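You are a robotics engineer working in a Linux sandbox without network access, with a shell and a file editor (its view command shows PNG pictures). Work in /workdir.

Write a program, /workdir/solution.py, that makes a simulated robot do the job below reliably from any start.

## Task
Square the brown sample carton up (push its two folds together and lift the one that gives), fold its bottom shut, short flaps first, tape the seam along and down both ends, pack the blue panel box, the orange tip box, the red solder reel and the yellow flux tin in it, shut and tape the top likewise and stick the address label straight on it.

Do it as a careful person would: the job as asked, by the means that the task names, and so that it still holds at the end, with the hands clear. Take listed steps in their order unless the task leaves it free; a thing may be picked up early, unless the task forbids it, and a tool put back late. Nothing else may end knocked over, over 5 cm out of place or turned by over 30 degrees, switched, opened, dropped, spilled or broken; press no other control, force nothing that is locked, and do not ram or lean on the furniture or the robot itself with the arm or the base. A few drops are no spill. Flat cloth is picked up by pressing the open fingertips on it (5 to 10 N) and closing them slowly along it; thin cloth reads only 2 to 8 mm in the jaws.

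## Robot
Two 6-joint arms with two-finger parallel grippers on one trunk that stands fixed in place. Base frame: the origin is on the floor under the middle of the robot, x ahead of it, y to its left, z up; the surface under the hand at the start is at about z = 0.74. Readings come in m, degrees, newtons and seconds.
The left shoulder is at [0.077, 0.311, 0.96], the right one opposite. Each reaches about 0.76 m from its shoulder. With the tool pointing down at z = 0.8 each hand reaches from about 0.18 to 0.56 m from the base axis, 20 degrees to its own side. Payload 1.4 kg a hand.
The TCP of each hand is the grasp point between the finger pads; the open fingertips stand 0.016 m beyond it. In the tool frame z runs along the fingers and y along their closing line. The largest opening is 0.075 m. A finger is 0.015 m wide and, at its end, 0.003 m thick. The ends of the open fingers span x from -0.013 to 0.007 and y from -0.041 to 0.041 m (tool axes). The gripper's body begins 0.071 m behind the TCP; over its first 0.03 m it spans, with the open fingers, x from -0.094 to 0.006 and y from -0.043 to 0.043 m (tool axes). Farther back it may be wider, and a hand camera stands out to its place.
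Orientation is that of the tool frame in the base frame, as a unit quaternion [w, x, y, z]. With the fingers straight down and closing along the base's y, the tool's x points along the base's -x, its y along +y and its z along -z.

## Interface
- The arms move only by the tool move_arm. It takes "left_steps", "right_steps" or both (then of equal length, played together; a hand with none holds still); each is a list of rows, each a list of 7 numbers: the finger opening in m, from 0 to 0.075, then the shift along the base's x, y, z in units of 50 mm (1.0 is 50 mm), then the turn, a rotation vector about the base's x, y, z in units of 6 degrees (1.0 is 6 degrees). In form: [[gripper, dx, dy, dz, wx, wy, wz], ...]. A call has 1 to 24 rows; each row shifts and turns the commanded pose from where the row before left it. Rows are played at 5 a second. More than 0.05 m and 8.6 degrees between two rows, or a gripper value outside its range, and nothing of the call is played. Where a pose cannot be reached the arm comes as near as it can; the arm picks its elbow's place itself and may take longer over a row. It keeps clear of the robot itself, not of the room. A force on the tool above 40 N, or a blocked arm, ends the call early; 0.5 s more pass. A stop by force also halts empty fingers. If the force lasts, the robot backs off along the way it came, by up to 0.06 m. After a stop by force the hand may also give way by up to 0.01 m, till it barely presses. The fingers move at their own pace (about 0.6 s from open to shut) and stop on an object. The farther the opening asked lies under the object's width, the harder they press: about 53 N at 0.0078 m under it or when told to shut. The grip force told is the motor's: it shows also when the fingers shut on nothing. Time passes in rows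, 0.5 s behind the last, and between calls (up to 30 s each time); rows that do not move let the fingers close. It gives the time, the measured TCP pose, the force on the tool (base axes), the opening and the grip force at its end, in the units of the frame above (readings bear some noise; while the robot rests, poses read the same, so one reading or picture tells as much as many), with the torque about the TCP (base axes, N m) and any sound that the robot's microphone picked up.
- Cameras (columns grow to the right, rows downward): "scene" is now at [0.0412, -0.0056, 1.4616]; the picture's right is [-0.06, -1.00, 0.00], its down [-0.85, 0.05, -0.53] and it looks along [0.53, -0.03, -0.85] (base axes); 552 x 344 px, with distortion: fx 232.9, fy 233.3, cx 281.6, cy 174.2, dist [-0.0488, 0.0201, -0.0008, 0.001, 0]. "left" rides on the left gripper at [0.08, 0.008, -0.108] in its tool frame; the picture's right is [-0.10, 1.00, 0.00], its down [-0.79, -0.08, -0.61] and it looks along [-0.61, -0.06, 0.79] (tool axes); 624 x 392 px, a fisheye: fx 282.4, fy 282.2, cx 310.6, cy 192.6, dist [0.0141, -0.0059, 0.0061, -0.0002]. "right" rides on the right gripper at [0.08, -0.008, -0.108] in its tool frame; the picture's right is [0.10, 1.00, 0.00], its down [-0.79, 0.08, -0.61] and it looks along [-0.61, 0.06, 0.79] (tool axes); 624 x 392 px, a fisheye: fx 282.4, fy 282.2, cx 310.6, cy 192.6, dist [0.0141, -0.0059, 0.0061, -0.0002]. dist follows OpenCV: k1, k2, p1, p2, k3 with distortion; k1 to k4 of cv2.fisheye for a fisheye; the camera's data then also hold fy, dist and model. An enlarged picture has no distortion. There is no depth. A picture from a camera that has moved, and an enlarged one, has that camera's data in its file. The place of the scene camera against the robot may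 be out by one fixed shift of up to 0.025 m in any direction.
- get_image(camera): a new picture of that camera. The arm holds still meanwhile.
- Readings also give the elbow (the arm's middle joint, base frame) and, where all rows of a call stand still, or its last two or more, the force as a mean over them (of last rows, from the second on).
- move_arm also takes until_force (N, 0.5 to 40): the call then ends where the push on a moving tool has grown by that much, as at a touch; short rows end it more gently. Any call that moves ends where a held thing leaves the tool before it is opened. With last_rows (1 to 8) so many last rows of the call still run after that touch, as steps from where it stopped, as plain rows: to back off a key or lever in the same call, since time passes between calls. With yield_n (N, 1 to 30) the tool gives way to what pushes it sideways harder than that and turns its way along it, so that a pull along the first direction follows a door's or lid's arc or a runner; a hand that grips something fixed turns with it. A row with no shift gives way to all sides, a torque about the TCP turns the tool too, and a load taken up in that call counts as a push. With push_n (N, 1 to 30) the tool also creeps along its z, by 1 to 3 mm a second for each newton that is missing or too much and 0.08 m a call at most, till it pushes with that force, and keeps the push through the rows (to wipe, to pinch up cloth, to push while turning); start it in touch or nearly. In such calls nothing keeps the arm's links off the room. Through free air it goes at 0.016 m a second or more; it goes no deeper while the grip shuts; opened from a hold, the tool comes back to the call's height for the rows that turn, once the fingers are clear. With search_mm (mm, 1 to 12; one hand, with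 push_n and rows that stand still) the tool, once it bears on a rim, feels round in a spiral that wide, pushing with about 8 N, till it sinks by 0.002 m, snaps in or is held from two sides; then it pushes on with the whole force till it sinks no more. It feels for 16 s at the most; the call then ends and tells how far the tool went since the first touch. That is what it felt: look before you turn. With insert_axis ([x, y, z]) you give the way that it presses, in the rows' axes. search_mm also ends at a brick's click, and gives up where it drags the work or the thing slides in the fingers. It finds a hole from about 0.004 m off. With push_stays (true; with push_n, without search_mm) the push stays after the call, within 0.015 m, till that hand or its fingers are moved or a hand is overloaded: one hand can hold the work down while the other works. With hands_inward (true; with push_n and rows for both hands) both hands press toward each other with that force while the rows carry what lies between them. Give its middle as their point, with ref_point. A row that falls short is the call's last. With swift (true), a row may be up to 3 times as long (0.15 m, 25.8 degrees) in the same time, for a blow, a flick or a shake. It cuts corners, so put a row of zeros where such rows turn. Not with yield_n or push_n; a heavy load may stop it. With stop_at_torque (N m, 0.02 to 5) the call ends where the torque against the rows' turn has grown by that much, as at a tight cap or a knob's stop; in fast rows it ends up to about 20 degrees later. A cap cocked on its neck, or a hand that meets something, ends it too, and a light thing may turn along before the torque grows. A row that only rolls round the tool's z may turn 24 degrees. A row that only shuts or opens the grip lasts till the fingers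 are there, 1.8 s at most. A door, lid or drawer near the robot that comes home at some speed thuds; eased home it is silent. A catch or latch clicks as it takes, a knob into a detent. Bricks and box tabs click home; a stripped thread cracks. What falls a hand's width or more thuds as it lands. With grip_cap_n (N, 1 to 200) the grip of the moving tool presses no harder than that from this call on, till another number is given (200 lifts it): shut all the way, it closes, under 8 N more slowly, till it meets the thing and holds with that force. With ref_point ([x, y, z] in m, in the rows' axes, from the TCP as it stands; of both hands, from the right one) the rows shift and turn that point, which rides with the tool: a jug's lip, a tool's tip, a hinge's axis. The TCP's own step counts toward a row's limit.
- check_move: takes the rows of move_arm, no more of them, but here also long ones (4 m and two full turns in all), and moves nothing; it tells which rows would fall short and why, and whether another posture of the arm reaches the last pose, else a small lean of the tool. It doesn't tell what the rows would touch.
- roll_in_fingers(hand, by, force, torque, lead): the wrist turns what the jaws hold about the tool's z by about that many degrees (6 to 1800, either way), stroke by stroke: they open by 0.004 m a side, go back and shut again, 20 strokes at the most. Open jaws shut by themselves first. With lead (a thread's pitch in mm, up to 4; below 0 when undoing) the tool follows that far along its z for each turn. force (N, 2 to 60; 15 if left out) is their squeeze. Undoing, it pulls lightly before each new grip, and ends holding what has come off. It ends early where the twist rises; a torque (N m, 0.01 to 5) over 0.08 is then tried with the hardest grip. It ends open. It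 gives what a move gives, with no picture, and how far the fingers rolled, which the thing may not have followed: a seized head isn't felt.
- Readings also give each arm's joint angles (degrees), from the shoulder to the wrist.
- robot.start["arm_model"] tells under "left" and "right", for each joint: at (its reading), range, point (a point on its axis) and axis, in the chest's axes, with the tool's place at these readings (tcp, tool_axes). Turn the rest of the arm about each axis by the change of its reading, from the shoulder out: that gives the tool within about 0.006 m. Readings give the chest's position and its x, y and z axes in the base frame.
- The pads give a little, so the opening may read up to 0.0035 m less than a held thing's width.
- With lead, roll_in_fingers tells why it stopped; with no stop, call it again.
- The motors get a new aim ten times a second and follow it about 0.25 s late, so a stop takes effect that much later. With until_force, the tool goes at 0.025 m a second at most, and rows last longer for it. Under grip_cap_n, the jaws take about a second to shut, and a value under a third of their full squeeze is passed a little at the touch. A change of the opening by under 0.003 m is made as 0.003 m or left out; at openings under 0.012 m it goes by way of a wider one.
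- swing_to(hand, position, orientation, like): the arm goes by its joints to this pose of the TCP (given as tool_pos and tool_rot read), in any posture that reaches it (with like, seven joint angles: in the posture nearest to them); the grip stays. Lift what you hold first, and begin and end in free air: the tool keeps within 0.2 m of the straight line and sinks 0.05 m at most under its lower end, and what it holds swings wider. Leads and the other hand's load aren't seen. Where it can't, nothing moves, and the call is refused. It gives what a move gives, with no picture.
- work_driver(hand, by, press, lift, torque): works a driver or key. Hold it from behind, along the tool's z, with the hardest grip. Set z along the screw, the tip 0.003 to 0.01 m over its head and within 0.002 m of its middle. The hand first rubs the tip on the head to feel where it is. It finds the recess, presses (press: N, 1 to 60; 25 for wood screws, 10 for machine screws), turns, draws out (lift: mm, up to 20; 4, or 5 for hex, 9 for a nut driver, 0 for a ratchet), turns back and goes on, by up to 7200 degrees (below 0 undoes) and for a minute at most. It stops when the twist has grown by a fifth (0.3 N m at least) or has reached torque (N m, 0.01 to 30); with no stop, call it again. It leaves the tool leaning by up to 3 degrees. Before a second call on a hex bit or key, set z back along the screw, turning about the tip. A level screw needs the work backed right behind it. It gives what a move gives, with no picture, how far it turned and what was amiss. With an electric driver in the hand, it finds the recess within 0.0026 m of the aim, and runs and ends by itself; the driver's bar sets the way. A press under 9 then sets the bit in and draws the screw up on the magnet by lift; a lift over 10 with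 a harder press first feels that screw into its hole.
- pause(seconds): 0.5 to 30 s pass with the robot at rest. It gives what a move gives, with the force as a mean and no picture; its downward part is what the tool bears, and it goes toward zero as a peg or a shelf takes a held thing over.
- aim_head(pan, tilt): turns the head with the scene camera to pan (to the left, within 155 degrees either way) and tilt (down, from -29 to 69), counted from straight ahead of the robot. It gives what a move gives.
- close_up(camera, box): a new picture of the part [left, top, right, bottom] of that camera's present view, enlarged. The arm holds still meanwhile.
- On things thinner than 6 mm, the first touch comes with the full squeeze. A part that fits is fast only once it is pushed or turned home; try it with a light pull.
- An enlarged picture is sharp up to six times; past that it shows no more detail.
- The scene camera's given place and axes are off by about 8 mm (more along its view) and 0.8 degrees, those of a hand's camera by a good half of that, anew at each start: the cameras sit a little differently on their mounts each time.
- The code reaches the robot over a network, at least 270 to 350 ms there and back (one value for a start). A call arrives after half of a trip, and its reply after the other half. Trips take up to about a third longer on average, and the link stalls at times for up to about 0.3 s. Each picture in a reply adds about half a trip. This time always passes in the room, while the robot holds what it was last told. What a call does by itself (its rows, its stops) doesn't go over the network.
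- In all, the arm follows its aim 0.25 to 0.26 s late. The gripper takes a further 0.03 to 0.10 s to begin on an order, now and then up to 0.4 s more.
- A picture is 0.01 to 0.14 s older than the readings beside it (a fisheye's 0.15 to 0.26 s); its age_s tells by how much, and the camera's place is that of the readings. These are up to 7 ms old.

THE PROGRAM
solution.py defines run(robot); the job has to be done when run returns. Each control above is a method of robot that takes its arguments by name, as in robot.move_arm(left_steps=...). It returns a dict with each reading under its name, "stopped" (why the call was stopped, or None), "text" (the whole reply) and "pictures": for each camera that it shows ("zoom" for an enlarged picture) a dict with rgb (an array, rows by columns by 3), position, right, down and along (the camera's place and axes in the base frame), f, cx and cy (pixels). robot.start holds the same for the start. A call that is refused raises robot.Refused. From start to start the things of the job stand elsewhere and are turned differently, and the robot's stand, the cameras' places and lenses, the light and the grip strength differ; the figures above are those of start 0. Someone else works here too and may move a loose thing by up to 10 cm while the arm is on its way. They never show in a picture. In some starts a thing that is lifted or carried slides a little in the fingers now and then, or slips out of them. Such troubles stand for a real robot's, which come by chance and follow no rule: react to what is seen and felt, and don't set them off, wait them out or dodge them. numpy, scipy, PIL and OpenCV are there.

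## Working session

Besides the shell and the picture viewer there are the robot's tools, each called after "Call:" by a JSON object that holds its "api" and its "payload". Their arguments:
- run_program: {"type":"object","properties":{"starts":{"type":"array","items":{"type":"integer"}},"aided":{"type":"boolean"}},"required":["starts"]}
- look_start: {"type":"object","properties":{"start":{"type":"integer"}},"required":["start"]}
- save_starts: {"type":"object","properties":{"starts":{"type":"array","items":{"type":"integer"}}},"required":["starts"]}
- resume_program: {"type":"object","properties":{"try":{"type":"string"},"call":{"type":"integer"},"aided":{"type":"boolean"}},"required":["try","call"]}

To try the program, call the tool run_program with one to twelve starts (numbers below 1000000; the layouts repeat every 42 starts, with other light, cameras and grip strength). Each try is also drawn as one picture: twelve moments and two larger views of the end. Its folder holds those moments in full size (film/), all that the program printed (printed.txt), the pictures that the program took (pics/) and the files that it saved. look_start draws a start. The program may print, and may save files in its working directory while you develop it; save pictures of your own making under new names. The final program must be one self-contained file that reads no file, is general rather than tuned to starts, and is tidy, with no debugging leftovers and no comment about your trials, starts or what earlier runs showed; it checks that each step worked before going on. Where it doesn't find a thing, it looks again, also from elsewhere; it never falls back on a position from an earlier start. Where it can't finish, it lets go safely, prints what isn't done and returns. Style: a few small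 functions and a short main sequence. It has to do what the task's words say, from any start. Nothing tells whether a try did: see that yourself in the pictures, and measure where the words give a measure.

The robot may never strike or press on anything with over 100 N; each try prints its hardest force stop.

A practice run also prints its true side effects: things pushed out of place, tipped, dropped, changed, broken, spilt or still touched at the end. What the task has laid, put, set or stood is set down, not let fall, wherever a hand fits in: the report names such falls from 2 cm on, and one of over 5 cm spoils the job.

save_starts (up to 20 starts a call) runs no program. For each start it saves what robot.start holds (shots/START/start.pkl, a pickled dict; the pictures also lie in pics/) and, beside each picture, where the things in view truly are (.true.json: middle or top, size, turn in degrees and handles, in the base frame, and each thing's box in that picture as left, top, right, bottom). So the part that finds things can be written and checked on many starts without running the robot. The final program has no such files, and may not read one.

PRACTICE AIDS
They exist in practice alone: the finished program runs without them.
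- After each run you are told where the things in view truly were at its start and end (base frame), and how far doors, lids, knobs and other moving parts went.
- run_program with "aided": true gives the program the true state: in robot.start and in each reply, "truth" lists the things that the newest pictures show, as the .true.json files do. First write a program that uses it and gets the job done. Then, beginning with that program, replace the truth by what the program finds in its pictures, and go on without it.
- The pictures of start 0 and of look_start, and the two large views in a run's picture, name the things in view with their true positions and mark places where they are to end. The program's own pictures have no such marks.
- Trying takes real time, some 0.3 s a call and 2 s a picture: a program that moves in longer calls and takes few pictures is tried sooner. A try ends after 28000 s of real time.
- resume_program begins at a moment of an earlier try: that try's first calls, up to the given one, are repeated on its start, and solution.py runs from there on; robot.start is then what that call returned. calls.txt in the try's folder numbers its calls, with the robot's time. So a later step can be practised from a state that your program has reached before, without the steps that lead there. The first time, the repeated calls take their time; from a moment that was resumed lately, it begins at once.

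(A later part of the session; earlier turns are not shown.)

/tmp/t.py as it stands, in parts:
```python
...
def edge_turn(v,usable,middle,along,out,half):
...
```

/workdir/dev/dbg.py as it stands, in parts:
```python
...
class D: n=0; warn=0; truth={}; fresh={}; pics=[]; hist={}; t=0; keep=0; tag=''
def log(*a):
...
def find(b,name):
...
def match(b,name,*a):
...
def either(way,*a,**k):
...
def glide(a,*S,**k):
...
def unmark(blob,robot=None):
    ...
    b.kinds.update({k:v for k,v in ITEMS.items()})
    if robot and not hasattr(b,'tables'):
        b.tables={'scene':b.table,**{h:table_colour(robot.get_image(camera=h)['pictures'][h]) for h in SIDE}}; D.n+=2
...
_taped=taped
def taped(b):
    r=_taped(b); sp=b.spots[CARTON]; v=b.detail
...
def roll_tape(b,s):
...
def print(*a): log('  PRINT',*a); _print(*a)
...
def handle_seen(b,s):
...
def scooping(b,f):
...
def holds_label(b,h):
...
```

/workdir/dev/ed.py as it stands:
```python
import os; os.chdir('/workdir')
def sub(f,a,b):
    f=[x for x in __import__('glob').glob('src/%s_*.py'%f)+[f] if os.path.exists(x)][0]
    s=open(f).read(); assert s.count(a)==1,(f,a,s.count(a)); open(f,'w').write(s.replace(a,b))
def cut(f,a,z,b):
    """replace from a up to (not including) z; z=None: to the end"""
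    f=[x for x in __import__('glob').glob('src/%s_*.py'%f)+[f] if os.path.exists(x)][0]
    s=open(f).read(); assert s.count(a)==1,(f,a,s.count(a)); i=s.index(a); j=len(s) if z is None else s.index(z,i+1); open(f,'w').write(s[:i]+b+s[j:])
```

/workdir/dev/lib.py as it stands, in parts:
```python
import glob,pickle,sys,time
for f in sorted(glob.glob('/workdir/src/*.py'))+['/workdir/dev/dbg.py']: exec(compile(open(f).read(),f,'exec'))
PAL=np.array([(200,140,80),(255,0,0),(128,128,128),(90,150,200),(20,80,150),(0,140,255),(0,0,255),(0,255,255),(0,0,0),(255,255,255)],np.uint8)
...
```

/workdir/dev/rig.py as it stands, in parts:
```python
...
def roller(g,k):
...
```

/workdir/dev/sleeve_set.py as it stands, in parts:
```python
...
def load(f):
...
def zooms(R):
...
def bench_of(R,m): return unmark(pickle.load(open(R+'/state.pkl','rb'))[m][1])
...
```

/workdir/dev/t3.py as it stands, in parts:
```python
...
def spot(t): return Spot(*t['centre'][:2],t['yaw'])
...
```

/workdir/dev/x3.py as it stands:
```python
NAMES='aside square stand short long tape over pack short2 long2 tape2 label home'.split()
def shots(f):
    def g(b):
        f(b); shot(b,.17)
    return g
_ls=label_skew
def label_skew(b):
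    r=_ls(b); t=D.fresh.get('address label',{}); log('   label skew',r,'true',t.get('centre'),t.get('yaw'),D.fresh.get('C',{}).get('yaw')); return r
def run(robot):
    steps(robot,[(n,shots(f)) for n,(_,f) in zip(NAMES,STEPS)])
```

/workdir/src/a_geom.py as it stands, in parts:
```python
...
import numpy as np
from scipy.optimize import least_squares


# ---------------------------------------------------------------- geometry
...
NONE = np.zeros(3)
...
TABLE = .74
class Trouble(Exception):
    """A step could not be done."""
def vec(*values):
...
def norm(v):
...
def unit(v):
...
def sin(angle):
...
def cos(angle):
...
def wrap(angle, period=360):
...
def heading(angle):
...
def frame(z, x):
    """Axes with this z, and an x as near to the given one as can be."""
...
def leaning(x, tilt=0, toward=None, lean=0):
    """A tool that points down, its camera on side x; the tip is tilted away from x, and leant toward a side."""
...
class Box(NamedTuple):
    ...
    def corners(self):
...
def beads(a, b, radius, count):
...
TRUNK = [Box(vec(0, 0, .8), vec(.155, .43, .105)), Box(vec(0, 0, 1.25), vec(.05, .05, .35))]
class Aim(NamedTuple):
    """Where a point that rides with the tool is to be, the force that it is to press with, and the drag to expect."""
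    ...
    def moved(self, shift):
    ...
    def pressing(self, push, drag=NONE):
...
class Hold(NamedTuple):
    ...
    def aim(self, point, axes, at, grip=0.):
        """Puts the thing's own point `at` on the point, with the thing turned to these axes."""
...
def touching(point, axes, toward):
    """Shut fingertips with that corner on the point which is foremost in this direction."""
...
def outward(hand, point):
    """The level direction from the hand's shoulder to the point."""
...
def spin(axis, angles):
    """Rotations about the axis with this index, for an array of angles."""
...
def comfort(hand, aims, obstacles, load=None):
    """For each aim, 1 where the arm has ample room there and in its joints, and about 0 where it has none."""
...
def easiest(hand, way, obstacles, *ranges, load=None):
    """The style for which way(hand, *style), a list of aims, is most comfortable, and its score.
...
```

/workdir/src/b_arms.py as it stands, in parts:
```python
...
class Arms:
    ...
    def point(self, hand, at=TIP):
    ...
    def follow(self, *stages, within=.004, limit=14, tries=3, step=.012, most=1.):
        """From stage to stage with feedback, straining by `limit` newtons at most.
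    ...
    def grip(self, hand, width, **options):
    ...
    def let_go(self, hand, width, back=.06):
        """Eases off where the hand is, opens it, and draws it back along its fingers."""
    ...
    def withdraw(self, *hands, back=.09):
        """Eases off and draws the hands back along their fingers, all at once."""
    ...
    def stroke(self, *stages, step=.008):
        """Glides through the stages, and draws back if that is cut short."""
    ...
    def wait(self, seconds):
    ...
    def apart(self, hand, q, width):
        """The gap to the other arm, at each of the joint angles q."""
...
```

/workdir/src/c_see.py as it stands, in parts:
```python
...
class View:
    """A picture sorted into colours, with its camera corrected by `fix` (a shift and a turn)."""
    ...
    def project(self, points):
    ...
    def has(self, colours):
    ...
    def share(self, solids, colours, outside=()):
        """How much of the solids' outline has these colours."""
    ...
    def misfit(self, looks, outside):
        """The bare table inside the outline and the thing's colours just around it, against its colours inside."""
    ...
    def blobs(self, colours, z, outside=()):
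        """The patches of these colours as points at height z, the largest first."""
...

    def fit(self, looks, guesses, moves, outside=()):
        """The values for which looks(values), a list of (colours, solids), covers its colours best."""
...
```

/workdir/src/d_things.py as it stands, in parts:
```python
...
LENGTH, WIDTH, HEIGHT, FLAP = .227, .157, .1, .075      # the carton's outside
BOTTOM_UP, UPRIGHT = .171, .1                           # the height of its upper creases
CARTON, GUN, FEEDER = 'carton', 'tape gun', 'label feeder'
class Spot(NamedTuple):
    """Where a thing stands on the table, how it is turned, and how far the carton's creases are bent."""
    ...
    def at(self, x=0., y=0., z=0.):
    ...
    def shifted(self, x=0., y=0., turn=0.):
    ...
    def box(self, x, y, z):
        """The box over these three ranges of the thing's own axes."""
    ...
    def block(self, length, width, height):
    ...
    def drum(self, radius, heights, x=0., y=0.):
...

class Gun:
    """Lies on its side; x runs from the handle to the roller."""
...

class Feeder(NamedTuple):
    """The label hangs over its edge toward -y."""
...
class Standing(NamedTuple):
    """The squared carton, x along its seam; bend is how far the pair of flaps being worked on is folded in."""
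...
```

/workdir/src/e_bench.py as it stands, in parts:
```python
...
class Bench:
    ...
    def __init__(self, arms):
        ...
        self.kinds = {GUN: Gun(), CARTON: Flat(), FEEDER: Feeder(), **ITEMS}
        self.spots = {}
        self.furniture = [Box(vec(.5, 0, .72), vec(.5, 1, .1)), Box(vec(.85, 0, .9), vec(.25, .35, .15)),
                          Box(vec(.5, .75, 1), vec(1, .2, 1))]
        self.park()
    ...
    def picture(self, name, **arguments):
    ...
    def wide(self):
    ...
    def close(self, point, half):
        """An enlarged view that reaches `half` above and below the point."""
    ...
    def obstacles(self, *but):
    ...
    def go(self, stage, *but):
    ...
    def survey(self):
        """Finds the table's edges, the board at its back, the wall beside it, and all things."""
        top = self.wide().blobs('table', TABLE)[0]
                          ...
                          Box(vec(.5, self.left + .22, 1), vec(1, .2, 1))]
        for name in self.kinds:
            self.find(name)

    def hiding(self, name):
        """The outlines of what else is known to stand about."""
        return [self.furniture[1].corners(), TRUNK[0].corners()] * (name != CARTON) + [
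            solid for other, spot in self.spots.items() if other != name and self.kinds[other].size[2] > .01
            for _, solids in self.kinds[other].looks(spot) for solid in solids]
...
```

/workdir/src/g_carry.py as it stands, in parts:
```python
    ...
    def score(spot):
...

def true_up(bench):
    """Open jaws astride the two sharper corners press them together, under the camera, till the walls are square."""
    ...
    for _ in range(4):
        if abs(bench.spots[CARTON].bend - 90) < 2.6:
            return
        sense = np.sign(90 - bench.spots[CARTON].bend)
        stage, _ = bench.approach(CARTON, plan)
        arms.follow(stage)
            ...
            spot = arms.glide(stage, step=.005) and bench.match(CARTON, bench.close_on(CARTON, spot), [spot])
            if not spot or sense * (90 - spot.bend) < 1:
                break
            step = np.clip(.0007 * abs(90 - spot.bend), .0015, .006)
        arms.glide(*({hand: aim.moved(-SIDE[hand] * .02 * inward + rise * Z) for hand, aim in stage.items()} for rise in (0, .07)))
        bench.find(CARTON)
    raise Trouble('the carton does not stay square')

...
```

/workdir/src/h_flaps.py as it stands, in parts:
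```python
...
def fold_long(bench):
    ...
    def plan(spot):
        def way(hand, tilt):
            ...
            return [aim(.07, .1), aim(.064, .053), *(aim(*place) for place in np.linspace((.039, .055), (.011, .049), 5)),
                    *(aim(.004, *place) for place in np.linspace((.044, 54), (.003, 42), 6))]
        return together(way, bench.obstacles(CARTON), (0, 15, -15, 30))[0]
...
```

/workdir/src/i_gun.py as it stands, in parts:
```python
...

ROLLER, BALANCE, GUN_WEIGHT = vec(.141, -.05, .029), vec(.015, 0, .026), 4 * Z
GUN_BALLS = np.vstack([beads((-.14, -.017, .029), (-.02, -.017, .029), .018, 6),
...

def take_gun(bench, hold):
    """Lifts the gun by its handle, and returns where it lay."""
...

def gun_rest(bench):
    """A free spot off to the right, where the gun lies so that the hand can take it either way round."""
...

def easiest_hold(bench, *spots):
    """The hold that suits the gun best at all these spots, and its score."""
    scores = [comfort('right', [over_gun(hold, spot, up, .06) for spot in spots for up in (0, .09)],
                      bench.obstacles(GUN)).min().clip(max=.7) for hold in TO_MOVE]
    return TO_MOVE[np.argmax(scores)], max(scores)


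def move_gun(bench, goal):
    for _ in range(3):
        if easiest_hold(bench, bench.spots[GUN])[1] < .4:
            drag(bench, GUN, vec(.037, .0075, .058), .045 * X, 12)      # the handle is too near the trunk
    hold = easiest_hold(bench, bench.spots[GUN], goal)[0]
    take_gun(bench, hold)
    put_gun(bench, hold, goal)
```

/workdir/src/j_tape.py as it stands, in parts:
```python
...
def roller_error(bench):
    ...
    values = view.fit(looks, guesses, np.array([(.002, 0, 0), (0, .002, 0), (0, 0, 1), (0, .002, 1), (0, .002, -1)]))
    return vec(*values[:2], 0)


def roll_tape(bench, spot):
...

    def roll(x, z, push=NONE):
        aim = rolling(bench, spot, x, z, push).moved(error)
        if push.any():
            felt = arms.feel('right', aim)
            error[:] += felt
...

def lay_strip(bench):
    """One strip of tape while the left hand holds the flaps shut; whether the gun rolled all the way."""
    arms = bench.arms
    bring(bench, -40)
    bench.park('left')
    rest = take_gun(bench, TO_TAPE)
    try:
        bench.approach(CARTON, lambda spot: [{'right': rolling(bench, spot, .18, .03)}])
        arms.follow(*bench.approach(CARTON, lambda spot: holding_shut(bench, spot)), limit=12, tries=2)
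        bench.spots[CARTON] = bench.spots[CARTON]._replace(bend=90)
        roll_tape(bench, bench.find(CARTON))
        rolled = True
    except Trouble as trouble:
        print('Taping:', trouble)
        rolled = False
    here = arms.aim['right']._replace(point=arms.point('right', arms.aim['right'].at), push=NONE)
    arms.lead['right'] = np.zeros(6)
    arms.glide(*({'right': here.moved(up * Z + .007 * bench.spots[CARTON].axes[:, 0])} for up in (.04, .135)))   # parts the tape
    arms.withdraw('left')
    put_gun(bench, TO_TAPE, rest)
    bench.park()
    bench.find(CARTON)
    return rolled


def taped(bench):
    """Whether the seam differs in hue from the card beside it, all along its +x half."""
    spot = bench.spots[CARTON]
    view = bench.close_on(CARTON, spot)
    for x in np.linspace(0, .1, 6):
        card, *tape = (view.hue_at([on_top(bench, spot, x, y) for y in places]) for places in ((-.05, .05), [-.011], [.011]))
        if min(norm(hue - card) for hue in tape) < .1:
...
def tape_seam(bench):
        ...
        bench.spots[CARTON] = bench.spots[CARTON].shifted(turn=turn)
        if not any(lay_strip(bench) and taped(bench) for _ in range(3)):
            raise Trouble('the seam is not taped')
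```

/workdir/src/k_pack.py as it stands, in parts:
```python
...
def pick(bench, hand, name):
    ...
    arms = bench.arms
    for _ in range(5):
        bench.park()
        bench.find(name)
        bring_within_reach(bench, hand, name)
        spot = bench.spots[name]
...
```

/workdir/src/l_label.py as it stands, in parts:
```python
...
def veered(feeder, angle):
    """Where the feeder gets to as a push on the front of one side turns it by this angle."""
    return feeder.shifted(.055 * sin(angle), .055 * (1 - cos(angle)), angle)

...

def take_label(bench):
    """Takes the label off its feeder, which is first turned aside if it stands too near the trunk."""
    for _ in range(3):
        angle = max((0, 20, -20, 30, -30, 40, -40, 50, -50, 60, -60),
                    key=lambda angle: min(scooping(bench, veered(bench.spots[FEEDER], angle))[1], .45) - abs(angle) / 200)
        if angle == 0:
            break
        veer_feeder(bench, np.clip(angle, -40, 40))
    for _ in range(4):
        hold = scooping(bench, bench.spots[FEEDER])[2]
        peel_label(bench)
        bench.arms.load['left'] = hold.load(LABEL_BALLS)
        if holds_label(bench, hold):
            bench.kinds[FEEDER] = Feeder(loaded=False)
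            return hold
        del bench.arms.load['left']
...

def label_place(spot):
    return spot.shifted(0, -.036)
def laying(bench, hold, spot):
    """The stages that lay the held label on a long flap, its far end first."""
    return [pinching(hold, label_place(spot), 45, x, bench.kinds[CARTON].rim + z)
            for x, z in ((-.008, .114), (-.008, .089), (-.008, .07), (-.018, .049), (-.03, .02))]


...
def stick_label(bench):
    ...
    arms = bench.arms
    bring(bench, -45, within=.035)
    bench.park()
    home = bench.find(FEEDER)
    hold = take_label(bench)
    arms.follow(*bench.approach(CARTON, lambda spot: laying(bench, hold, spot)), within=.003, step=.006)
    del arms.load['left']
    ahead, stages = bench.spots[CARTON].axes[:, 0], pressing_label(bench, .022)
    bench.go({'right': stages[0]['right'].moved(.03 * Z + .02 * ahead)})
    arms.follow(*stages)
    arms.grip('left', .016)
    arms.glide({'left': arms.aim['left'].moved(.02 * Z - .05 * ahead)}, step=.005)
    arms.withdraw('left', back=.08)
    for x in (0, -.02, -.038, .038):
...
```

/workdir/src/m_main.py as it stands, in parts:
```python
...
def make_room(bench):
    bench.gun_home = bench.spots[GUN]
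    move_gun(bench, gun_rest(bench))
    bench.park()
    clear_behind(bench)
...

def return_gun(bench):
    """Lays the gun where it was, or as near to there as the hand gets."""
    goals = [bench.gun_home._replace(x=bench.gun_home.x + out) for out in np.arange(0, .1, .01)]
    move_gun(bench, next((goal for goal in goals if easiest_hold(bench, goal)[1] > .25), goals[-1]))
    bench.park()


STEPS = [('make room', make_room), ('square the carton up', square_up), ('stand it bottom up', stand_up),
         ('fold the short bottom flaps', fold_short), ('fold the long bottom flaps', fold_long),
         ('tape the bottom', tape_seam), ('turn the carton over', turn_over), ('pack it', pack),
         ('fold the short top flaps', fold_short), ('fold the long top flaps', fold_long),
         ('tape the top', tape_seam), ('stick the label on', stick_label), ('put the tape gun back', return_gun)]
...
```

```bash
cd /workdir; cp -r src dev/src_before_121; cat > /tmp/e.py <<'E'
exec(open('/workdir/dev/ed.py').read())
sub('a','from scipy.optimize import least_squares\n','from scipy.optimize import least_squares\nfrom scipy.stats import theilslopes\n')
sub('c','''    def fit(self, looks''','''    def edge_turn(self, colours, middle, along, out):
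        """How far the outline of these colours is turned against the level edge from middle - along to middle + along."""
        places, offsets = np.linspace(-1, 1, 41), np.arange(-.014, .014, .0005)
        pixels = self.project(middle + places[:, None, None] * along + offsets[:, None] * out).astype(np.float32)
        own = cv2.remap(self.has(colours).astype(np.float32), pixels, None, cv2.INTER_LINEAR)
        reach = offsets[np.cumsum(own - .3, 1).argmax(1)]
        seen = abs(reach) < .012
        if seen.sum() > 15:
            return np.degrees(theilslopes(reach[seen], places[seen])[0]) / np.cross(along, out)[2]

    def fit(self, looks''')
# bench
sub('e','''        for name in self.kinds:
            self.find(name)
''','''        patches = self.whole.blobs('card tape orange', TABLE, [Spot(self.back - .5, 0, 0).block(1, 2, 0).corners()])
        self.drawings = [1.2 * patch - .2 * patch.mean(0) for patch in patches]
        for name in self.kinds:
            self.find(name)
''')
sub('e',"""        return [self.furniture[1].corners(), TRUNK[0].corners()] * (name != CARTON) + [
""","""        board = self.drawings if name in (CARTON, GUN) else [self.furniture[1].corners()]
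        return board + [TRUNK[0].corners()] * (name != CARTON) + [
""")
sub('e','''        self.spots = {}
''','''        self.spots = {}
        self.drawings = []                              # the brown patches on the board
''')
sub('e',"the board at its back, the wall","the board at its back with its drawings, the wall")
# sleeve
sub('g','''def true_up(bench):''','''def shear(bench, spot):
    """How far the sleeve's walls are from square, by the upper edges of its ends and the foot of its near wall."""
    view, short, across = bench.detail, heading(spot.yaw + spot.bend), heading(spot.yaw + spot.bend - 90)
    ends = [view.edge_turn('card tape', spot.at(s * .114, 0, .246), .07 * short, s * across)
            for s in (1, -1) if s * (view.origin - spot.at()) @ across < .095]
    near = -np.sign(short[0])
    foot = view.edge_turn('card tape', spot.at() + near * WIDTH / 2 * short, .1 * spot.axes[:, 0], near * spot.axes[:, 1])
    return spot.bend - 90 + np.mean([turn for turn in ends if turn is not None] or [0]) - (foot or 0)


def true_up(bench):''')
sub('g','''        if abs(bench.spots[CARTON].bend - 90) < 2.6:
            return
        sense = np.sign(90 - bench.spots[CARTON].bend)
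''','''        off = shear(bench, bench.find(CARTON))
        if abs(off) < 2.3:
            return
        sense = -np.sign(off)
''')
sub('g','''            if not spot or sense * (90 - spot.bend) < 1:
                break
            step = np.clip(.0007 * abs(90 - spot.bend), .0015, .006)
''','''            if not spot or (off := -sense * shear(bench, spot)) < 1:
                break
            step = np.clip(.0007 * off, .0015, .006)
''')
sub('g',''' for rise in (0, .07)))
        bench.find(CARTON)
''',''' for rise in (0, .07)))
''')
sub('h','''*(aim(.004, *place) for place in np.linspace((.044, 54), (.003, 42), 6))]''','''*(aim(.004, *place) for place in np.linspace((.044, 54), (.003, 42), 6)), aim(.004, .003, 42).pressing(-5 * Z)]''')
# gun
cut('d','class Gun:','class Feeder(','''class Gun(NamedTuple):
    """x runs from the handle to the roller. It lies on its side, unless a fall has left it rolled about x."""
    roll: int = 0
    colour, size, period, bends = 'red', (.3, .125, .055), 360, ()

    def pose(self, spot):
        """Where the gun's own origin and axes are."""
        pitch, height = {90: (-6.7, .046), -90: (-20.6, .049)}.get(self.roll, (0, .029))
        axes = spot.axes @ spin(1, pitch) @ spin(0, self.roll)
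        return spot.at(z=height) - .029 * axes[:, 2], axes

    def boxes(self, spot):
        origin, axes = self.pose(spot)
        return [Box(origin + axes @ np.mean(ranges, 1), np.ptp(ranges, 1) / 2, axes) for ranges in (
            ((-.154, -.02), (-.03, -.004), (0, .045)), ((-.018, .092), (-.035, .05), (0, .058)),
            ((-.005, .08), (-.048, .063), (0, .058)), ((.08, .154), (-.063, -.02), (0, .055)))]

    def looks(self, spot):
        origin, axes = self.pose(spot)
        own, face = Spot(0, 0, 0), .055 if axes[:, 2] @ (1.46 * Z - origin) > 0 else .003
        band = np.array([own.at(x, y, z) for x, y in ((.13, -.0555), (.086, .032)) for z in (.005, .053)])
        parts = [('red', [own.box((-.1535, -.03), (-.028, -.006), (.014, .044)).corners(),
                          own.drum(.034, (face,), .037, .0075)]),
                 ('dark', [own.drum(.0125, (face,), .141, -.05)]),
                 ('tape orange', [own.drum(.055, (.005, .053), .037, .0075), own.drum(.0125, (.005, .053), .141, -.05), band])]
        return [(colours, [origin + (solid - own.at()) @ axes.T for solid in solids]) for colours, solids in parts]


''')
E
python3 /tmp/e.py; grep -h -A1 -B1 ' roller ' runs/110*/log.txt | grep 'find carton' | sed -E 's/.*\((.*)\) m(\S+).*/\1 \2/' | awk -F, '{print $4}' | tr '\n' ';'; grep -h ' roller ' runs/110*/log.txt | tr -s ' ' | tr '\n' ';'; python3 dev/tile.py view/t.png 2 640 $(ls runs/110_start9/pics/*zoom.png | sort -t/ -k4 -n | tail -2) 
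```

```text
90 0.07;90 0.06;90 0.08;90 0.08;48 0.13;90 0.04;90 0.03;90 0.01;90 0.06;90 0.05;90 0.09;90 0.08;90 0.06;90 0.06;91 0.06;90 0.08;20 0.04;88 0.02;90 0.07;64 0.02;90 0.03;90 0.04;90 0.00; roller [ 5 -8] 1.25; roller [ 7 -8] 0.75; roller [ 5 -8] 0.5; roller [ 5 -8] 0.5; roller [22 15] -6.0; roller [-26 -20] 0.75; roller [4 1] -2.0; roller [-170 -16] -25.75; roller [13 -4] -1.0; roller [14 -3] -1.0; roller [14 -5] -1.75; roller [16 -4] -1.5; roller [3 0] -1.5; roller [2 0] -1.5; roller [4 0] -2.0; roller [ 3 -1] -1.0; roller [ 2 -4] 0.25; roller [-4 -1] -1.0; roller [ -2 -16] 2.75; roller [ 9 -4] -1.75; roller [6 5] -3.0; roller [5 4] -2.0; roller [-84 85] -42.75;
```

View /workdir/view/t.png

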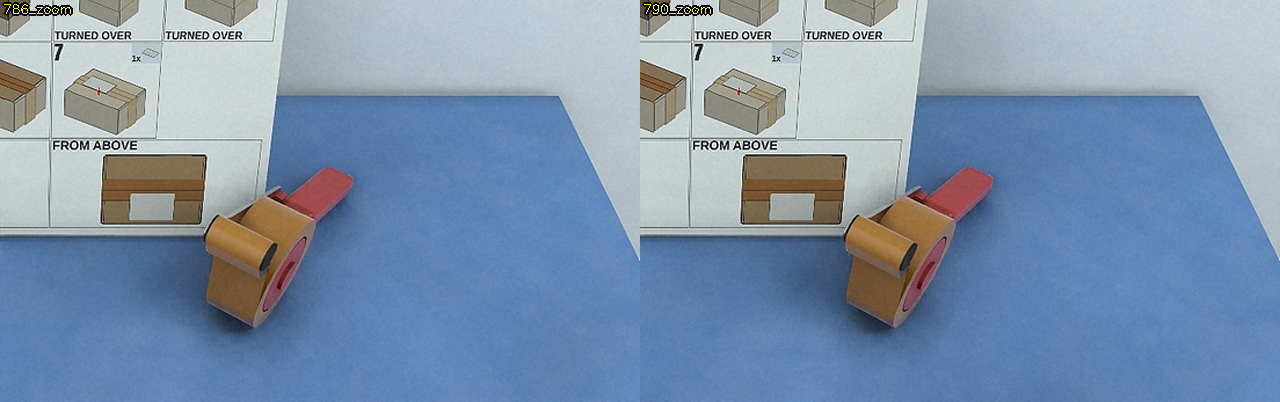

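```bash
cd /workdir; grep -B2 -A3 ' roller ' runs/110*/log.txt | grep -B1 -A4 -E ',(20|64)\) m' | sed -E 's/ +/ /g' | cut -c6-190; grep -B1 -A3 'roller \[-26' runs/110*/log.txt | sed -E 's/ +/ /g' | cut -c6-190
```

```text
110_start8/log.txt-#254 t=527 find carton (0.390,-0.021,-42,55) m0.03 err 4,-2,1 tilt 90 bbf=52 bw=92 fbf=52 ftf=0 lbf=88 ltf=0 lw=87 rbf=88
110_start8/log.txt-#265 t=541 find carton (0.390,-0.021,-42,20) m0.04 err 4,-1,0 tilt 90 bbf=89 bw=92 fbf=89 ftf=0 lbf=89 ltf=0 lw=87 rbf=89
110_start8/log.txt: roller [ 2 -4] 0.25
110_start8/log.txt- ! 295 move_arm ['heard: snap']
110_start8/log.txt-#304 t=602 find gun (0.381,-0.397,57,0) m0.02 err 0,1,0
110_start8/log.txt-#307 t=611 find carton (0.391,-0.017,-39,28) m0.03 err 3,-1,1 tilt 90 fbf=90 ftf=0 lbf=90 ltf=0 lw=87 rbf=90 rw=87

110_start8/log.txt-#902 t=1764 find carton (0.411,-0.005,-24,95) m0.01 err -1,1,0 tilt 90 btf=89 bw=90 ftf=90 lbf=89 ltf=89 lw=89 rtf=89
110_start8/log.txt-#912 t=1778 find carton (0.414,-0.005,-23,64) m0.02 err 2,1,0 tilt 90 bbf=89 btf=89 bw=90 fbf=89 ftf=90 lbf=89 ltf=89 lw=89
110_start8/log.txt: roller [ 9 -4] -1.75
110_start8/log.txt- ! 925 move_arm ['heard: snap, rip']
110_start8/log.txt- ! 946 move_arm ['heard: snap']
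110_start8/log.txt-#957 t=1842 find gun (0.384,-0.365,65,0) m0.01 err -1,1,0
110_start3/log.txt-#239 t=505 find carton (0.393,-0.023,-41,90) m0.04 err 3,-2,0 tilt 90 bbf=90 bw=91 fbf=90 ftf=0 lbf=90 ltf=0 lw=88 rbf=90
110_start3/log.txt: roller [-26 -20] 0.75
110_start3/log.txt- ! 269 move_arm ['heard: snap']
110_start3/log.txt-#280 t=571 find gun (0.319,-0.478,56,0) m0.00 err -2,-2,1
110_start3/log.txt-#283 t=580 find carton (0.393,-0.022,-42,83) m0.01 err -1,1,0 tilt 90 fbf=90 ftf=0 lbf=90 ltf=0 lw=88 rbf=90 rw=88
```

```bash
cd /workdir; cat > /tmp/t.py <<'E'
exec(open('/workdir/dev/sleeve_set.py').read())
for R in sorted(glob.glob('/workdir/runs/110*')):
    L=open(R+'/log.txt').read().split('\n'); Zs=zooms(R); b=bench_of(R,'square'); o=[]
    w=View(load(sorted(glob.glob(R+'/pics/*scene.png'))[3]),b.tables['scene'],b.fix)
    dr=[1.2*p-.2*p.mean(0) for p in w.blobs('card tape orange',TABLE,[Spot(b.back-.5,0,0).block(1,2,0).corners()])]
    for i,l in enumerate(L):
        if not l.startswith('   roller'): continue
        for l in L[i-2:i]:
            m=re.match(r'#(\d+) t=\d+ find carton \((.*?)\) m\S+ err (\S+) tilt \d+ (.*)',l)
            if not m: continue
            top=not any(x.startswith('== over') for x in L[i:]) and any(x.startswith('== over') for x in L[:i])
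            k=Standing(UPRIGHT if top else BOTTOM_UP,'long'); s=Spot(*map(float,m[2].split(',')))
            v=View(load(Zs[int(m[1])]),b.tables['scene'],b.fix)
            a=re.search('[bf]tf=(\d+)' if top else '[bf]bf=(\d+)',m[4])
            gs=[s._replace(bend=x) for x in (90,)+k.bends]
            b.kinds[CARTON]=k; b.drawings=dr; b.spots={}
            r=b.match(CARTON,v,[s._replace(bend=90)])
            sh=v.share(k.looks(s._replace(bend=50))[0][1],'card',[s.block(LENGTH+.01,WIDTH+.01,k.rim+.012).corners()]+dr)
            o.append('%s%s:%.0f/%.2f'%('T' if top else 'B',a and a[1],r.bend if r else -99,sh))
    print(R[-7:],*o)
E
python3 /tmp/t.py
```

```text
_start0 B53:58/0.14 B89:90/0.01 B89:90/0.04 B89:90/0.04 T52:70/0.08 T89:90/0.00 T89:90/0.02 T89:90/0.00
start12
_start2 B52:56/0.30 B48:47/0.60
_start3 B52:54/0.38 B90:90/0.00 B89:90/0.00 B89:90/0.00 T53:58/0.30 T86:90/0.00
_start6 B53:54/0.27 B89:90/0.02 B89:90/0.02 B89:90/0.01 T51:52/0.31 T85:88/0.18 T89:90/0.17 T89:90/0.14
_start7 B53:60/0.14 B90:90/0.03 B90:90/0.03 B90:90/0.02 T52:67/0.07 T90:90/0.00 T89:90/0.02 T89:90/0.04
_start8 B52:55/0.35 B89:90/0.00 B89:90/0.00 B89:90/0.00 T50:56/0.38 T84:90/0.01 T89:90/0.05 T89:87/0.08
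_start9 B53:54/0.43 B88:90/0.00 B90:90/0.00 B90:90/0.00 T52:54/0.21 T85:90/0.00/tmp/t.py:14: SyntaxWarning: invalid escape sequence '\d'
  a=re.search('[bf]tf=(\d+)' if top else '[bf]bf=(\d+)',m[4])
/tmp/t.py:14: SyntaxWarning: invalid escape sequence '\d'
  a=re.search('[bf]tf=(\d+)' if top else '[bf]bf=(\d+)',m[4])
```

```bash
cd /workdir; cat > /tmp/e.py <<'E'
exec(open('/workdir/dev/ed.py').read())
cut('i','def take_gun(','def gun_rest(','''def find_fallen_gun(bench):
    """Looks for the gun in every way that it can lie."""
    def sightings():
        for place in bench.patches(GUN, bench.wide()):
            view = bench.close(place.at(z=.03), .23)
            for roll in (0, 90, -90, 180):
                kind = bench.kinds[GUN] = Gun(roll)
                if spot := bench.search(GUN, view):
                    yield view.misfit(kind.looks(spot), bench.hiding(GUN)), kind, spot

    for _ in range(2):
        bench.park()
        if best := min(sightings(), default=None):
            _, bench.kinds[GUN], bench.spots[GUN] = best
            return
    raise Trouble('the tape gun is lost')


def take_gun(bench, hold):
    """Lifts the gun by its handle."""
    def over(spot, *heights):
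        return [{'right': over_gun(hold, spot, height, .066)} for height in heights]

    arms = bench.arms
    for _ in range(4):
        arms.follow(*bench.approach(GUN, lambda spot: over(spot, .09, .05)), within=.003, limit=8)
        seen = handle_seen(bench, bench.spots[GUN])
        arms.follow(*over(seen, .045, 0), within=.004, limit=8, tries=2)
        arms.grip('right', 0)
        arms.wait(.5)
        if holds_gun(bench):
            del bench.spots[GUN]
            arms.load['right'] = hold.load(GUN_BALLS)
            arms.glide(*({'right': over_gun(hold, seen, up).pressing(NONE, GUN_WEIGHT)} for up in (.01, .09)), step=.01)
            return
        arms.let_go('right', .06)
    raise Trouble('the tape gun cannot be gripped')


def put_gun(bench, hold, spot):
    """Lays the gun down, or looks for it if it has slipped out on the way."""
    arms = bench.arms
    above, near = ({'right': over_gun(hold, spot, up).pressing(NONE, GUN_WEIGHT)} for up in (.1, .025))
    if holds_gun(bench):
        bench.go(above)
    if held := holds_gun(bench) and arms.follow(near):
        arms.glide({'right': over_gun(hold, spot, -.002)}, step=.005)
    arms.let_go('right', .06, .08)
    del arms.load['right']
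    if held:
        bench.spots[GUN] = spot
        with suppress(Trouble):
            return bench.find(GUN)
    find_fallen_gun(bench)


''')
cut('i','def easiest_hold(',None,'''def easiest_hold(bench, *spots):
    """The hold that suits the gun best at all these spots, and its score."""
    holds = [*TO_MOVE, TO_TAPE]
    scores = [comfort('right', [over_gun(hold, spot, up, .06) for spot in spots for up in (0, .09)],
                      bench.obstacles(GUN)).min().clip(max=.7) for hold in holds]
    return holds[np.argmax(scores)], max(scores)


def topple_gun(bench):
    """A fingertip tips the gun from its edge onto its side."""
    def plan(spot):
        def way(hand, lean, turn):
            out, toward = outward(hand, spot.at()), -axes[:, 2]
            aim = touching(origin + axes @ HUB + .04 * Z, leaning(spin(2, turn) @ -out, 0, out, lean), toward)
            return [aim.moved(on * toward + up * Z) for on, up in ((-.025, .06), (-.025, 0), (.055, 0), (.055, .06))]
        origin, axes = bench.kinds[GUN].pose(spot)
        return either(way, bench.obstacles(GUN), (15, 30, 42, 54), (0, 45, -45))[0]

    near, *stages = bench.approach(GUN, plan)
    bench.arms.follow(near)
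    bench.arms.stroke(*stages)
    find_fallen_gun(bench)


def flip_gun(bench):
    """Lets the upturned gun swing down from a light grip on its handle's end, and lays it down the right way up."""
    def arc(spot, side, camera, angles, grip=0.):
        axes = spot.axes @ frame(vec(sin(18), 0, -cos(18)), camera * X)
        return [Aim(spot.at(.14 - .27 * cos(angle), .017 * side, .029 + .3 * sin(angle)), axes, grip, NONE) for angle in angles]

    arms, spot = bench.arms, bench.spots.pop(GUN)
    (camera,), _ = easiest('right', lambda _, camera: arc(spot, 1, camera, (0, 90)), bench.obstacles(), (-1, 1))
    above, *down = ({'right': aim} for aim in arc(spot, 1, camera, (20, 10, 0), .066))
    bench.go(above)
    arms.follow(*down, limit=8)
    arms.grip('right', 0, grip_cap_n=8)
    arms.wait(1.5)
    arms.glide(*({'right': aim} for aim in arc(spot, 1, camera, range(0, 91, 15))))
    arms.load['right'] = beads((0, 0, .04), (0, 0, .22), .06, 4)
    above, *down = ({'right': aim} for aim in arc(bench.gun_rest, -1, -camera, range(90, -1, -10)))
    bench.go(above)
    arms.glide(*down, step=.008)
    arms.let_go('right', .06)
    arms.grip('right', .06, grip_cap_n=200)
    del arms.load['right']
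    find_fallen_gun(bench)


def move_gun(bench, goal):
    """Brings the gun to the goal, on its proper side, from wherever it lies."""
    for enough in np.linspace(.4, 0, 10):
        spot, roll = bench.spots[GUN], bench.kinds[GUN].roll
        if roll == 0 and spot.apart(goal._replace(yaw=spot.yaw + wrap(goal.yaw - spot.yaw))) < .04:
            return
        if abs(roll) == 90:
            topple_gun(bench)
        elif easiest_hold(bench, spot)[1] < enough:
            by_trunk = spot.at(-.09)[0] < .33 and spot.y < -.2
            drag(bench, GUN, HUB * (1, cos(roll), 1), .045 * X if by_trunk else .08 * unit(vec(.4, -.33, TABLE) - spot.at()), 12)
        elif roll:
            flip_gun(bench)
        else:
            end = goal if easiest_hold(bench, spot, goal)[1] > 0 else bench.gun_rest
            hold = easiest_hold(bench, spot, end)[0]
            take_gun(bench, hold)
            put_gun(bench, hold, end)
    raise Trouble('the tape gun does not come to its place')
''')
sub('i',"ROLLER, BALANCE, GUN_WEIGHT = vec(.141, -.05, .029), vec(.015, 0, .026), 4 * Z","ROLLER, HUB, BALANCE, GUN_WEIGHT = vec(.141, -.05, .029), vec(.037, .0075, .058), vec(.015, 0, .026), 4 * Z")
sub('e','''        self.drawings = []  ''','''        self.gun_home = self.gun_rest = None            # where it belongs, and where it waits between the strips
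        self.drawings = []  ''')
# taping
sub('j',"""    return vec(*values[:2], 0)
""","""    if norm(values[:2]) > .045:
        raise Trouble('the tape gun has shifted in the hand')
    return vec(*values[:2], 0)
""")
sub('j','''    def roll(x, z, push=NONE):
''','''    def roll(x, z, push=NONE):
        if not holds_gun(bench):
            raise Trouble('the tape gun slipped out')
''')
cut('j','def lay_strip(','def taped(','''def lay_strip(bench):
    """One strip of tape while the left hand holds the flaps shut; whether the gun rolled all the way."""
    arms, rolled = bench.arms, False
    bring(bench, -40)
    bench.park('left')
    take_gun(bench, TO_TAPE)
    try:
        bench.approach(CARTON, lambda spot: [{'right': rolling(bench, spot, .18, .03)}])
        if not holds_gun(bench):
            raise Trouble('the tape gun slipped out')
        arms.follow(*bench.approach(CARTON, lambda spot: holding_shut(bench, spot)), limit=12, tries=2)
        bench.spots[CARTON] = bench.spots[CARTON]._replace(bend=90)
        if bench.find(CARTON).bend < 75:
            arms.grip('left', .075)
            raise Trouble('the long flaps do not close')
        roll_tape(bench, bench.spots[CARTON])
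        rolled = True
    except Trouble as trouble:
        print('Taping once more, as %s.' % trouble)
    here = arms.aim['right']._replace(point=arms.point('right', arms.aim['right'].at), push=NONE)
    arms.lead['right'] = np.zeros(6)
    arms.glide(*({'right': here.moved(up * Z + .007 * bench.spots[CARTON].axes[:, 0])} for up in (.04, .135)))   # parts the tape
    arms.withdraw('left')
    put_gun(bench, TO_TAPE, bench.gun_rest)
    move_gun(bench, bench.gun_rest)
    bench.park()
    bench.find(CARTON)
    return rolled


''')
sub('j','''        if not any(lay_strip(bench) and taped(bench) for _ in range(3)):
            raise''','''        for _ in range(4):
            if lay_strip(bench) and taped(bench):
                break
            if bench.spots[CARTON].bend < 75:
                fold_long(bench)
        else:
            raise''')
sub('m','''    bench.gun_home = bench.spots[GUN]
    move_gun(bench, gun_rest(bench))
''','''    bench.gun_home, bench.gun_rest = bench.spots[GUN], gun_rest(bench)
    move_gun(bench, bench.gun_rest)
''')
cut('m','def return_gun(','STEPS = ','''def return_gun(bench):
    """Lays the gun as near to where it was as the hand gets, and drags it the rest of the way."""
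    goals = [bench.gun_home._replace(x=bench.gun_home.x + out) for out in np.arange(0, .1, .01)]
    move_gun(bench, next((goal for goal in goals if easiest_hold(bench, goal)[1] > .25), goals[-1]))
    for _ in range(3):
        if norm(shift := bench.gun_home.at() - bench.spots[GUN].at()) > .025:
            drag(bench, GUN, HUB, shift, 12)
    bench.park()


''')
# label
sub('l',"feeder.shifted(.055 * sin(angle), .055 * (1 - cos(angle)), angle)","feeder.shifted(.1 * sin(angle), .1 * (1 - cos(angle)), angle)")
cut('l','def take_label(','def label_place(','''def veer_needed(bench):
    """How far the feeder has to be turned for the hand to get at the label; it may stand too near the trunk."""
    return max((0, 20, -20, 30, -30, 40, -40, 50, -50, 60, -60),
               key=lambda angle: min(scooping(bench, veered(bench.spots[FEEDER], angle))[1], .45) - abs(angle) / 200)


def take_label(bench):
    """Takes the label off its feeder, and returns the hold on it."""
    for _ in range(4):
        if angle := veer_needed(bench):
            veer_feeder(bench, np.clip(angle, -30, 30))
    for _ in range(4):
        hold = scooping(bench, bench.spots[FEEDER])[2]
        peel_label(bench)
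        bench.arms.load['left'] = hold.load(LABEL_BALLS)
        if holds_label(bench, hold):
            bench.kinds[FEEDER] = Feeder(loaded=False)
            return hold
        del bench.arms.load['left']
        bench.find(FEEDER)
    raise Trouble('the label does not come off its feeder')


''')
sub('l','''    """The stages that lay the held label on a long flap, its far end first."""
    return [pinching(hold, label_place(spot), 45, x, bench.kinds[CARTON].rim + z)
            for x, z in ((-.008, .114), (-.008, .089), (-.008, .07), (-.018, .049), (-.03, .02))]
''','''    """The stages that lay the held label on a long flap, its far end first. They begin where the carton is in view."""
    return [pinching(hold, Spot(.38, spot.y + .24, -20), 45, 0, .24),
            *(pinching(hold, label_place(spot), 45, x, bench.kinds[CARTON].rim + z)
              for x, z in ((-.008, .114), (-.008, .089), (-.008, .07), (-.018, .049), (-.03, .02)))]
''')
sub('l','''    bring(bench, -45, within=.035)
    bench.park()
    home = bench.find(FEEDER)
    hold = take_label(bench)
    arms.follow(*bench.approach(CARTON, lambda spot: laying(bench, hold, spot)), within=.003, step=.006)
''','''    home = bench.find(FEEDER)
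    bench.furniture.append(veered(home, veer_needed(bench)).block(*Feeder.size))    # the carton is to keep off there
    bring(bench, -45, within=.035)
    bench.furniture.pop()
    bench.park()
    hold = take_label(bench)
    above, *stages = bench.approach(CARTON, lambda spot: laying(bench, hold, spot))
    bench.go(above)
    arms.follow(*stages, within=.003, step=.006)
''')
sub('l','''    for _ in range(3):
        if abs(angle := wrap(home.yaw - bench.spots[FEEDER].yaw)) > 12:
            veer_feeder(bench, np.clip(angle, -40, 40))
''','''    for _ in range(5):
        if abs(angle := wrap(home.yaw - bench.spots[FEEDER].yaw)) > 10:
            veer_feeder(bench, np.clip(angle, -30, 30))
''')
sub('dev/dbg.py',"    if robot and not hasattr(b,'tables'):","""    if robot and not hasattr(b,'drawings'):
        b.arms.reading={**b.arms.reading,**robot.start}; b.kinds[GUN]=Gun(); b.gun_rest=b.spots.get(GUN)
        b.drawings=[1.2*p-.2*p.mean(0) for p in b.wide().blobs('card tape orange',TABLE,[Spot(b.back-.5,0,0).block(1,2,0).corners()])]
    if robot and not hasattr(b,'tables'):""")
E
python3 /tmp/e.py; cat >> dev/dbg.py <<'E'
_ffg=find_fallen_gun
def find_fallen_gun(b):
    _ffg(b); t=D.fresh.get('red tape gun',{}); log('   PRINT fallen gun',b.kinds[GUN],b.spots[GUN],t.get('centre'),t.get('yaw'),t.get('tilt'))
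    cv2.imwrite('gun%d.png'%D.n,b.detail.picture['rgb'][...,::-1])
_sh=shear
def shear(b,s):
    r=_sh(b,s); log('   shear %.1f'%r); return r
E
dev/res "110_start8:tape2" dev/x3.py
```

```text
runs/110_start8 tape2 call 962
21:56:18
```

Call:
{"api": "resume_program", "payload": {"try": "110_start8", "call": 962, "aided": true}}

```text
start 8: the program ran to its end; ended at 2147 s after 177 calls; force stops 0; side effects: none; picture: runs/121_start8/film.png
truly, at the start (base frame, m): blue panel box middle [0.54, 0.332, 0.759], turned -57.0 degrees; brown sample carton inside top [0.267, 0.156, 0.818], turned -106.0 degrees; orange tip box middle [0.258, -0.423, 0.752], turned -114.0 degrees; red solder reel middle [0.389, 0.353, 0.756], turned -101.0 degrees; yellow flux tin middle [0.466, -0.479, 0.755], turned 55.0 degrees; address label middle [0.235, 0.345, 0.815], turned -88.0 degrees; brown sample carton left wall middle [0.317, 0.178, 0.748], turned to 2.0 degrees (shut 90.0, open 0.0); red tape gun middle [0.319, -0.256, 0.769], turned 10.0 degrees; label feeder middle [0.268, 0.346, 0.777], turned -88.0 degrees; brown sample carton left bottom flap middle [0.237, 0.201, 0.748], turned to 0.0 degrees (shut 90.0, open 0.0); brown sample carton left top flap middle [0.396, 0.156, 0.748], turned to 0.0 degrees (shut 90.0, open 0.0); brown sample carton front bottom flap middle [0.224, 0.168, 0.742], turned to 0.0 degrees (shut 90.0, open 0.0); brown sample carton front top flap middle [0.39, 0.121, 0.742], turned to 0.0 degrees (shut 90.0, open 0.0); brown sample carton back wall middle [0.266, 0.0, 0.751], turned to 178.0 degrees (shut 90.0, open 0.0); brown sample carton back bottom flap middle [0.183, 0.024, 0.751], turned to 0.0 degrees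 (shut 90.0, open 0.0); brown sample carton back top flap middle [0.349, -0.023, 0.751], turned to 0.0 degrees (shut 90.0, open 0.0)
truly, at the end (base frame, m): brown sample carton middle [0.436, 0.043, 0.79], turned -45.0 degrees; address label middle [0.339, -0.032, 0.84], turned -130.0 degrees; label feeder middle [0.228, 0.305, 0.777], turned -79.0 degrees; red tape gun middle [0.324, -0.25, 0.769], turned 13.0 degrees; brown sample carton back wall middle [0.327, -0.066, 0.79], turned to 90.1 degrees (shut 90.0, open 0.0); brown sample carton left wall middle [0.302, 0.067, 0.79], turned to 89.9 degrees (shut 90.0, open 0.0); brown sample carton back top flap middle [0.354, -0.039, 0.838], turned to 89.6 degrees (shut 90.0, open 0.0); brown sample carton left top flap middle [0.329, 0.04, 0.834], turned to 89.7 degrees (shut 90.0, open 0.0); brown sample carton right top flap middle [0.433, -0.064, 0.834], turned to 89.7 degrees (shut 90.0, open 0.0); brown sample carton right wall middle [0.46, -0.091, 0.79], turned to 89.9 degrees (shut 90.0, open 0.0)
truly, parts that move: brown sample carton left wall turns from 90 (shut) to 0 (open) degrees: 2 at the start, 2 to 89.9 on the way, 89.9 at the end; brown sample carton left bottom flap turns from 90 (shut) to 0 (open) degrees: 0 at the start, 0 to 0 on the way, 0 at the end; brown sample carton left top flap turns from 90 (shut) to 0 (open) degrees: 0 at the start, 0 to 89.7 on the way, 89.7 at the end; brown sample carton front bottom flap turns from 90 (shut) to 0 (open) degrees: 0 at the start, 0 to 0 on the way, 0 at the end; brown sample carton front top flap turns from 90 (shut) to 0 (open) degrees: 0 at the start, 0 to 89.9 on the way, 89.8 at the end; brown sample carton back wall turns from 90 (shut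) to 0 (open) degrees: 178 at the start, 90.1 to 178 on the way, 90.1 at the end; brown sample carton back bottom flap turns from 90 (shut) to 0 (open) degrees: 0 at the start, 0 to 0 on the way, 0 at the end; brown sample carton back top flap turns from 90 (shut) to 0 (open) degrees: 0 at the start, 0 to 89.7 on the way, 89.6 at the end
```

```bash
cd /workdir; R=$(ls -d runs/* | tail -1); dev/lg ${R#runs/} - 70; ls $R
```

```text
runs/121_start8
#964 t=0 find feeder (0.263,0.349,-87,0) m0.05 err -5,3,0
#967 t=1862 find carton (0.410,-0.005,-24,90) m0.01 err -1,1,0 tilt 90 btf=89 ftf=89 ltf=89 lw=89 rtf=89
#975 t=1878 find carton (0.380,-0.011,-44,90) m0.01 err -1,1,1 tilt 90 btf=89 ftf=89 ltf=89 lw=89 rtf=89
#979 t=1890 find feeder (0.263,0.349,-87,0) m0.06 err -5,3,0
#997 t=1915 find feeder (0.263,0.291,-55,0) m0.04 err -5,2,0
 low comfort veer_feeder -0.14
#999 t=1918 find feeder (0.263,0.291,-55,0) m0.04 err -5,2,0
#1016 t=1941 find feeder (0.285,0.252,-37,0) m0.05 err -5,1,0
 scoop 0.58 slope 69 [-0.2 1. 1. 0.2]
 scoop 0.58 slope 69 [-0.2 1. 1. 0.2]
#1018 t=1946 find feeder (0.285,0.252,-37,0) m0.08 err -5,1,0
 holds label True [0.406, -0.051, 0.959] -133.0 24
#1035 t=1975 find carton (0.380,-0.011,-44,90) m0.01 err -1,1,0 tilt 90 btf=89 ftf=89 ltf=89 lw=89 rtf=89
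#1066 t=2036 find feeder (0.285,0.252,-37,0) m0.08 err -5,1,0
#1081 t=2058 find feeder (0.245,0.283,-60,0) m0.02 err -5,1,0
#1084 t=2065 find feeder (0.245,0.283,-60,0) m0.12 err -5,1,0
 ! 1095 move_arm ["left hand out of reach: row 1 (row 1: the arm would meet the robot's body; short by 0.004 m and 0.0 degrees)"]
 ! 1097 move_arm ["left hand out of reach: row 3 (row 3: the arm would meet the robot's body; short by 0.009 m and 2.0 degrees)"]
#1101 t=2090 find feeder (0.226,0.304,-76,0) m0.01 err -6,2,0
#1103 t=2094 find feeder (0.226,0.303,-76,0) m0.10 err -6,1,0
 ! 1110 move_arm ["left hand out of reach: row 1 (row 1: the arm would meet the robot's body; short by 0.006 m and 1.0 degrees)"]
 ! 1112 move_arm ['left hand out of reach: row 10 (row 10: joint 4 at its end (1 is at the shoulder); short by 0.009 m and 3.0 degrees)']
#1116 t=2113 find feeder (0.222,0.307,-79,0) m0.01 err -6,2,0
#1117 t=2113 find carton (0.380,-0.011,-44,90) m0.01 err -1,1,0 tilt 90 btf=89 ltf=89 lw=89 rtf=89
 label skew 5.25 true [0.339, -0.032, 0.84] -130.0 -45.0
== label call 1118 t=2113
#1120 t=2118 find gun (0.384,-0.366,65,0) m0.01 err -1,0,0
 handle seen 6
#1136 t=2143 find gun (0.322,-0.249,14,0) m0.02 err -2,1,1
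== home call 1139 t=2147
real 361 sim 2147 calls 1139
calls.txt
film
film.png
log.txt
pics
pics.pkl
printed.txt
shot1118.png
shot1139.png
solution.py
state.pkl
```

```bash
cd /workdir; python3 dev/tile.py view/t.png 2 700 runs/121_start8/shot1118.png runs/121_start8/film/11*.png
```

```text
(no output)
```

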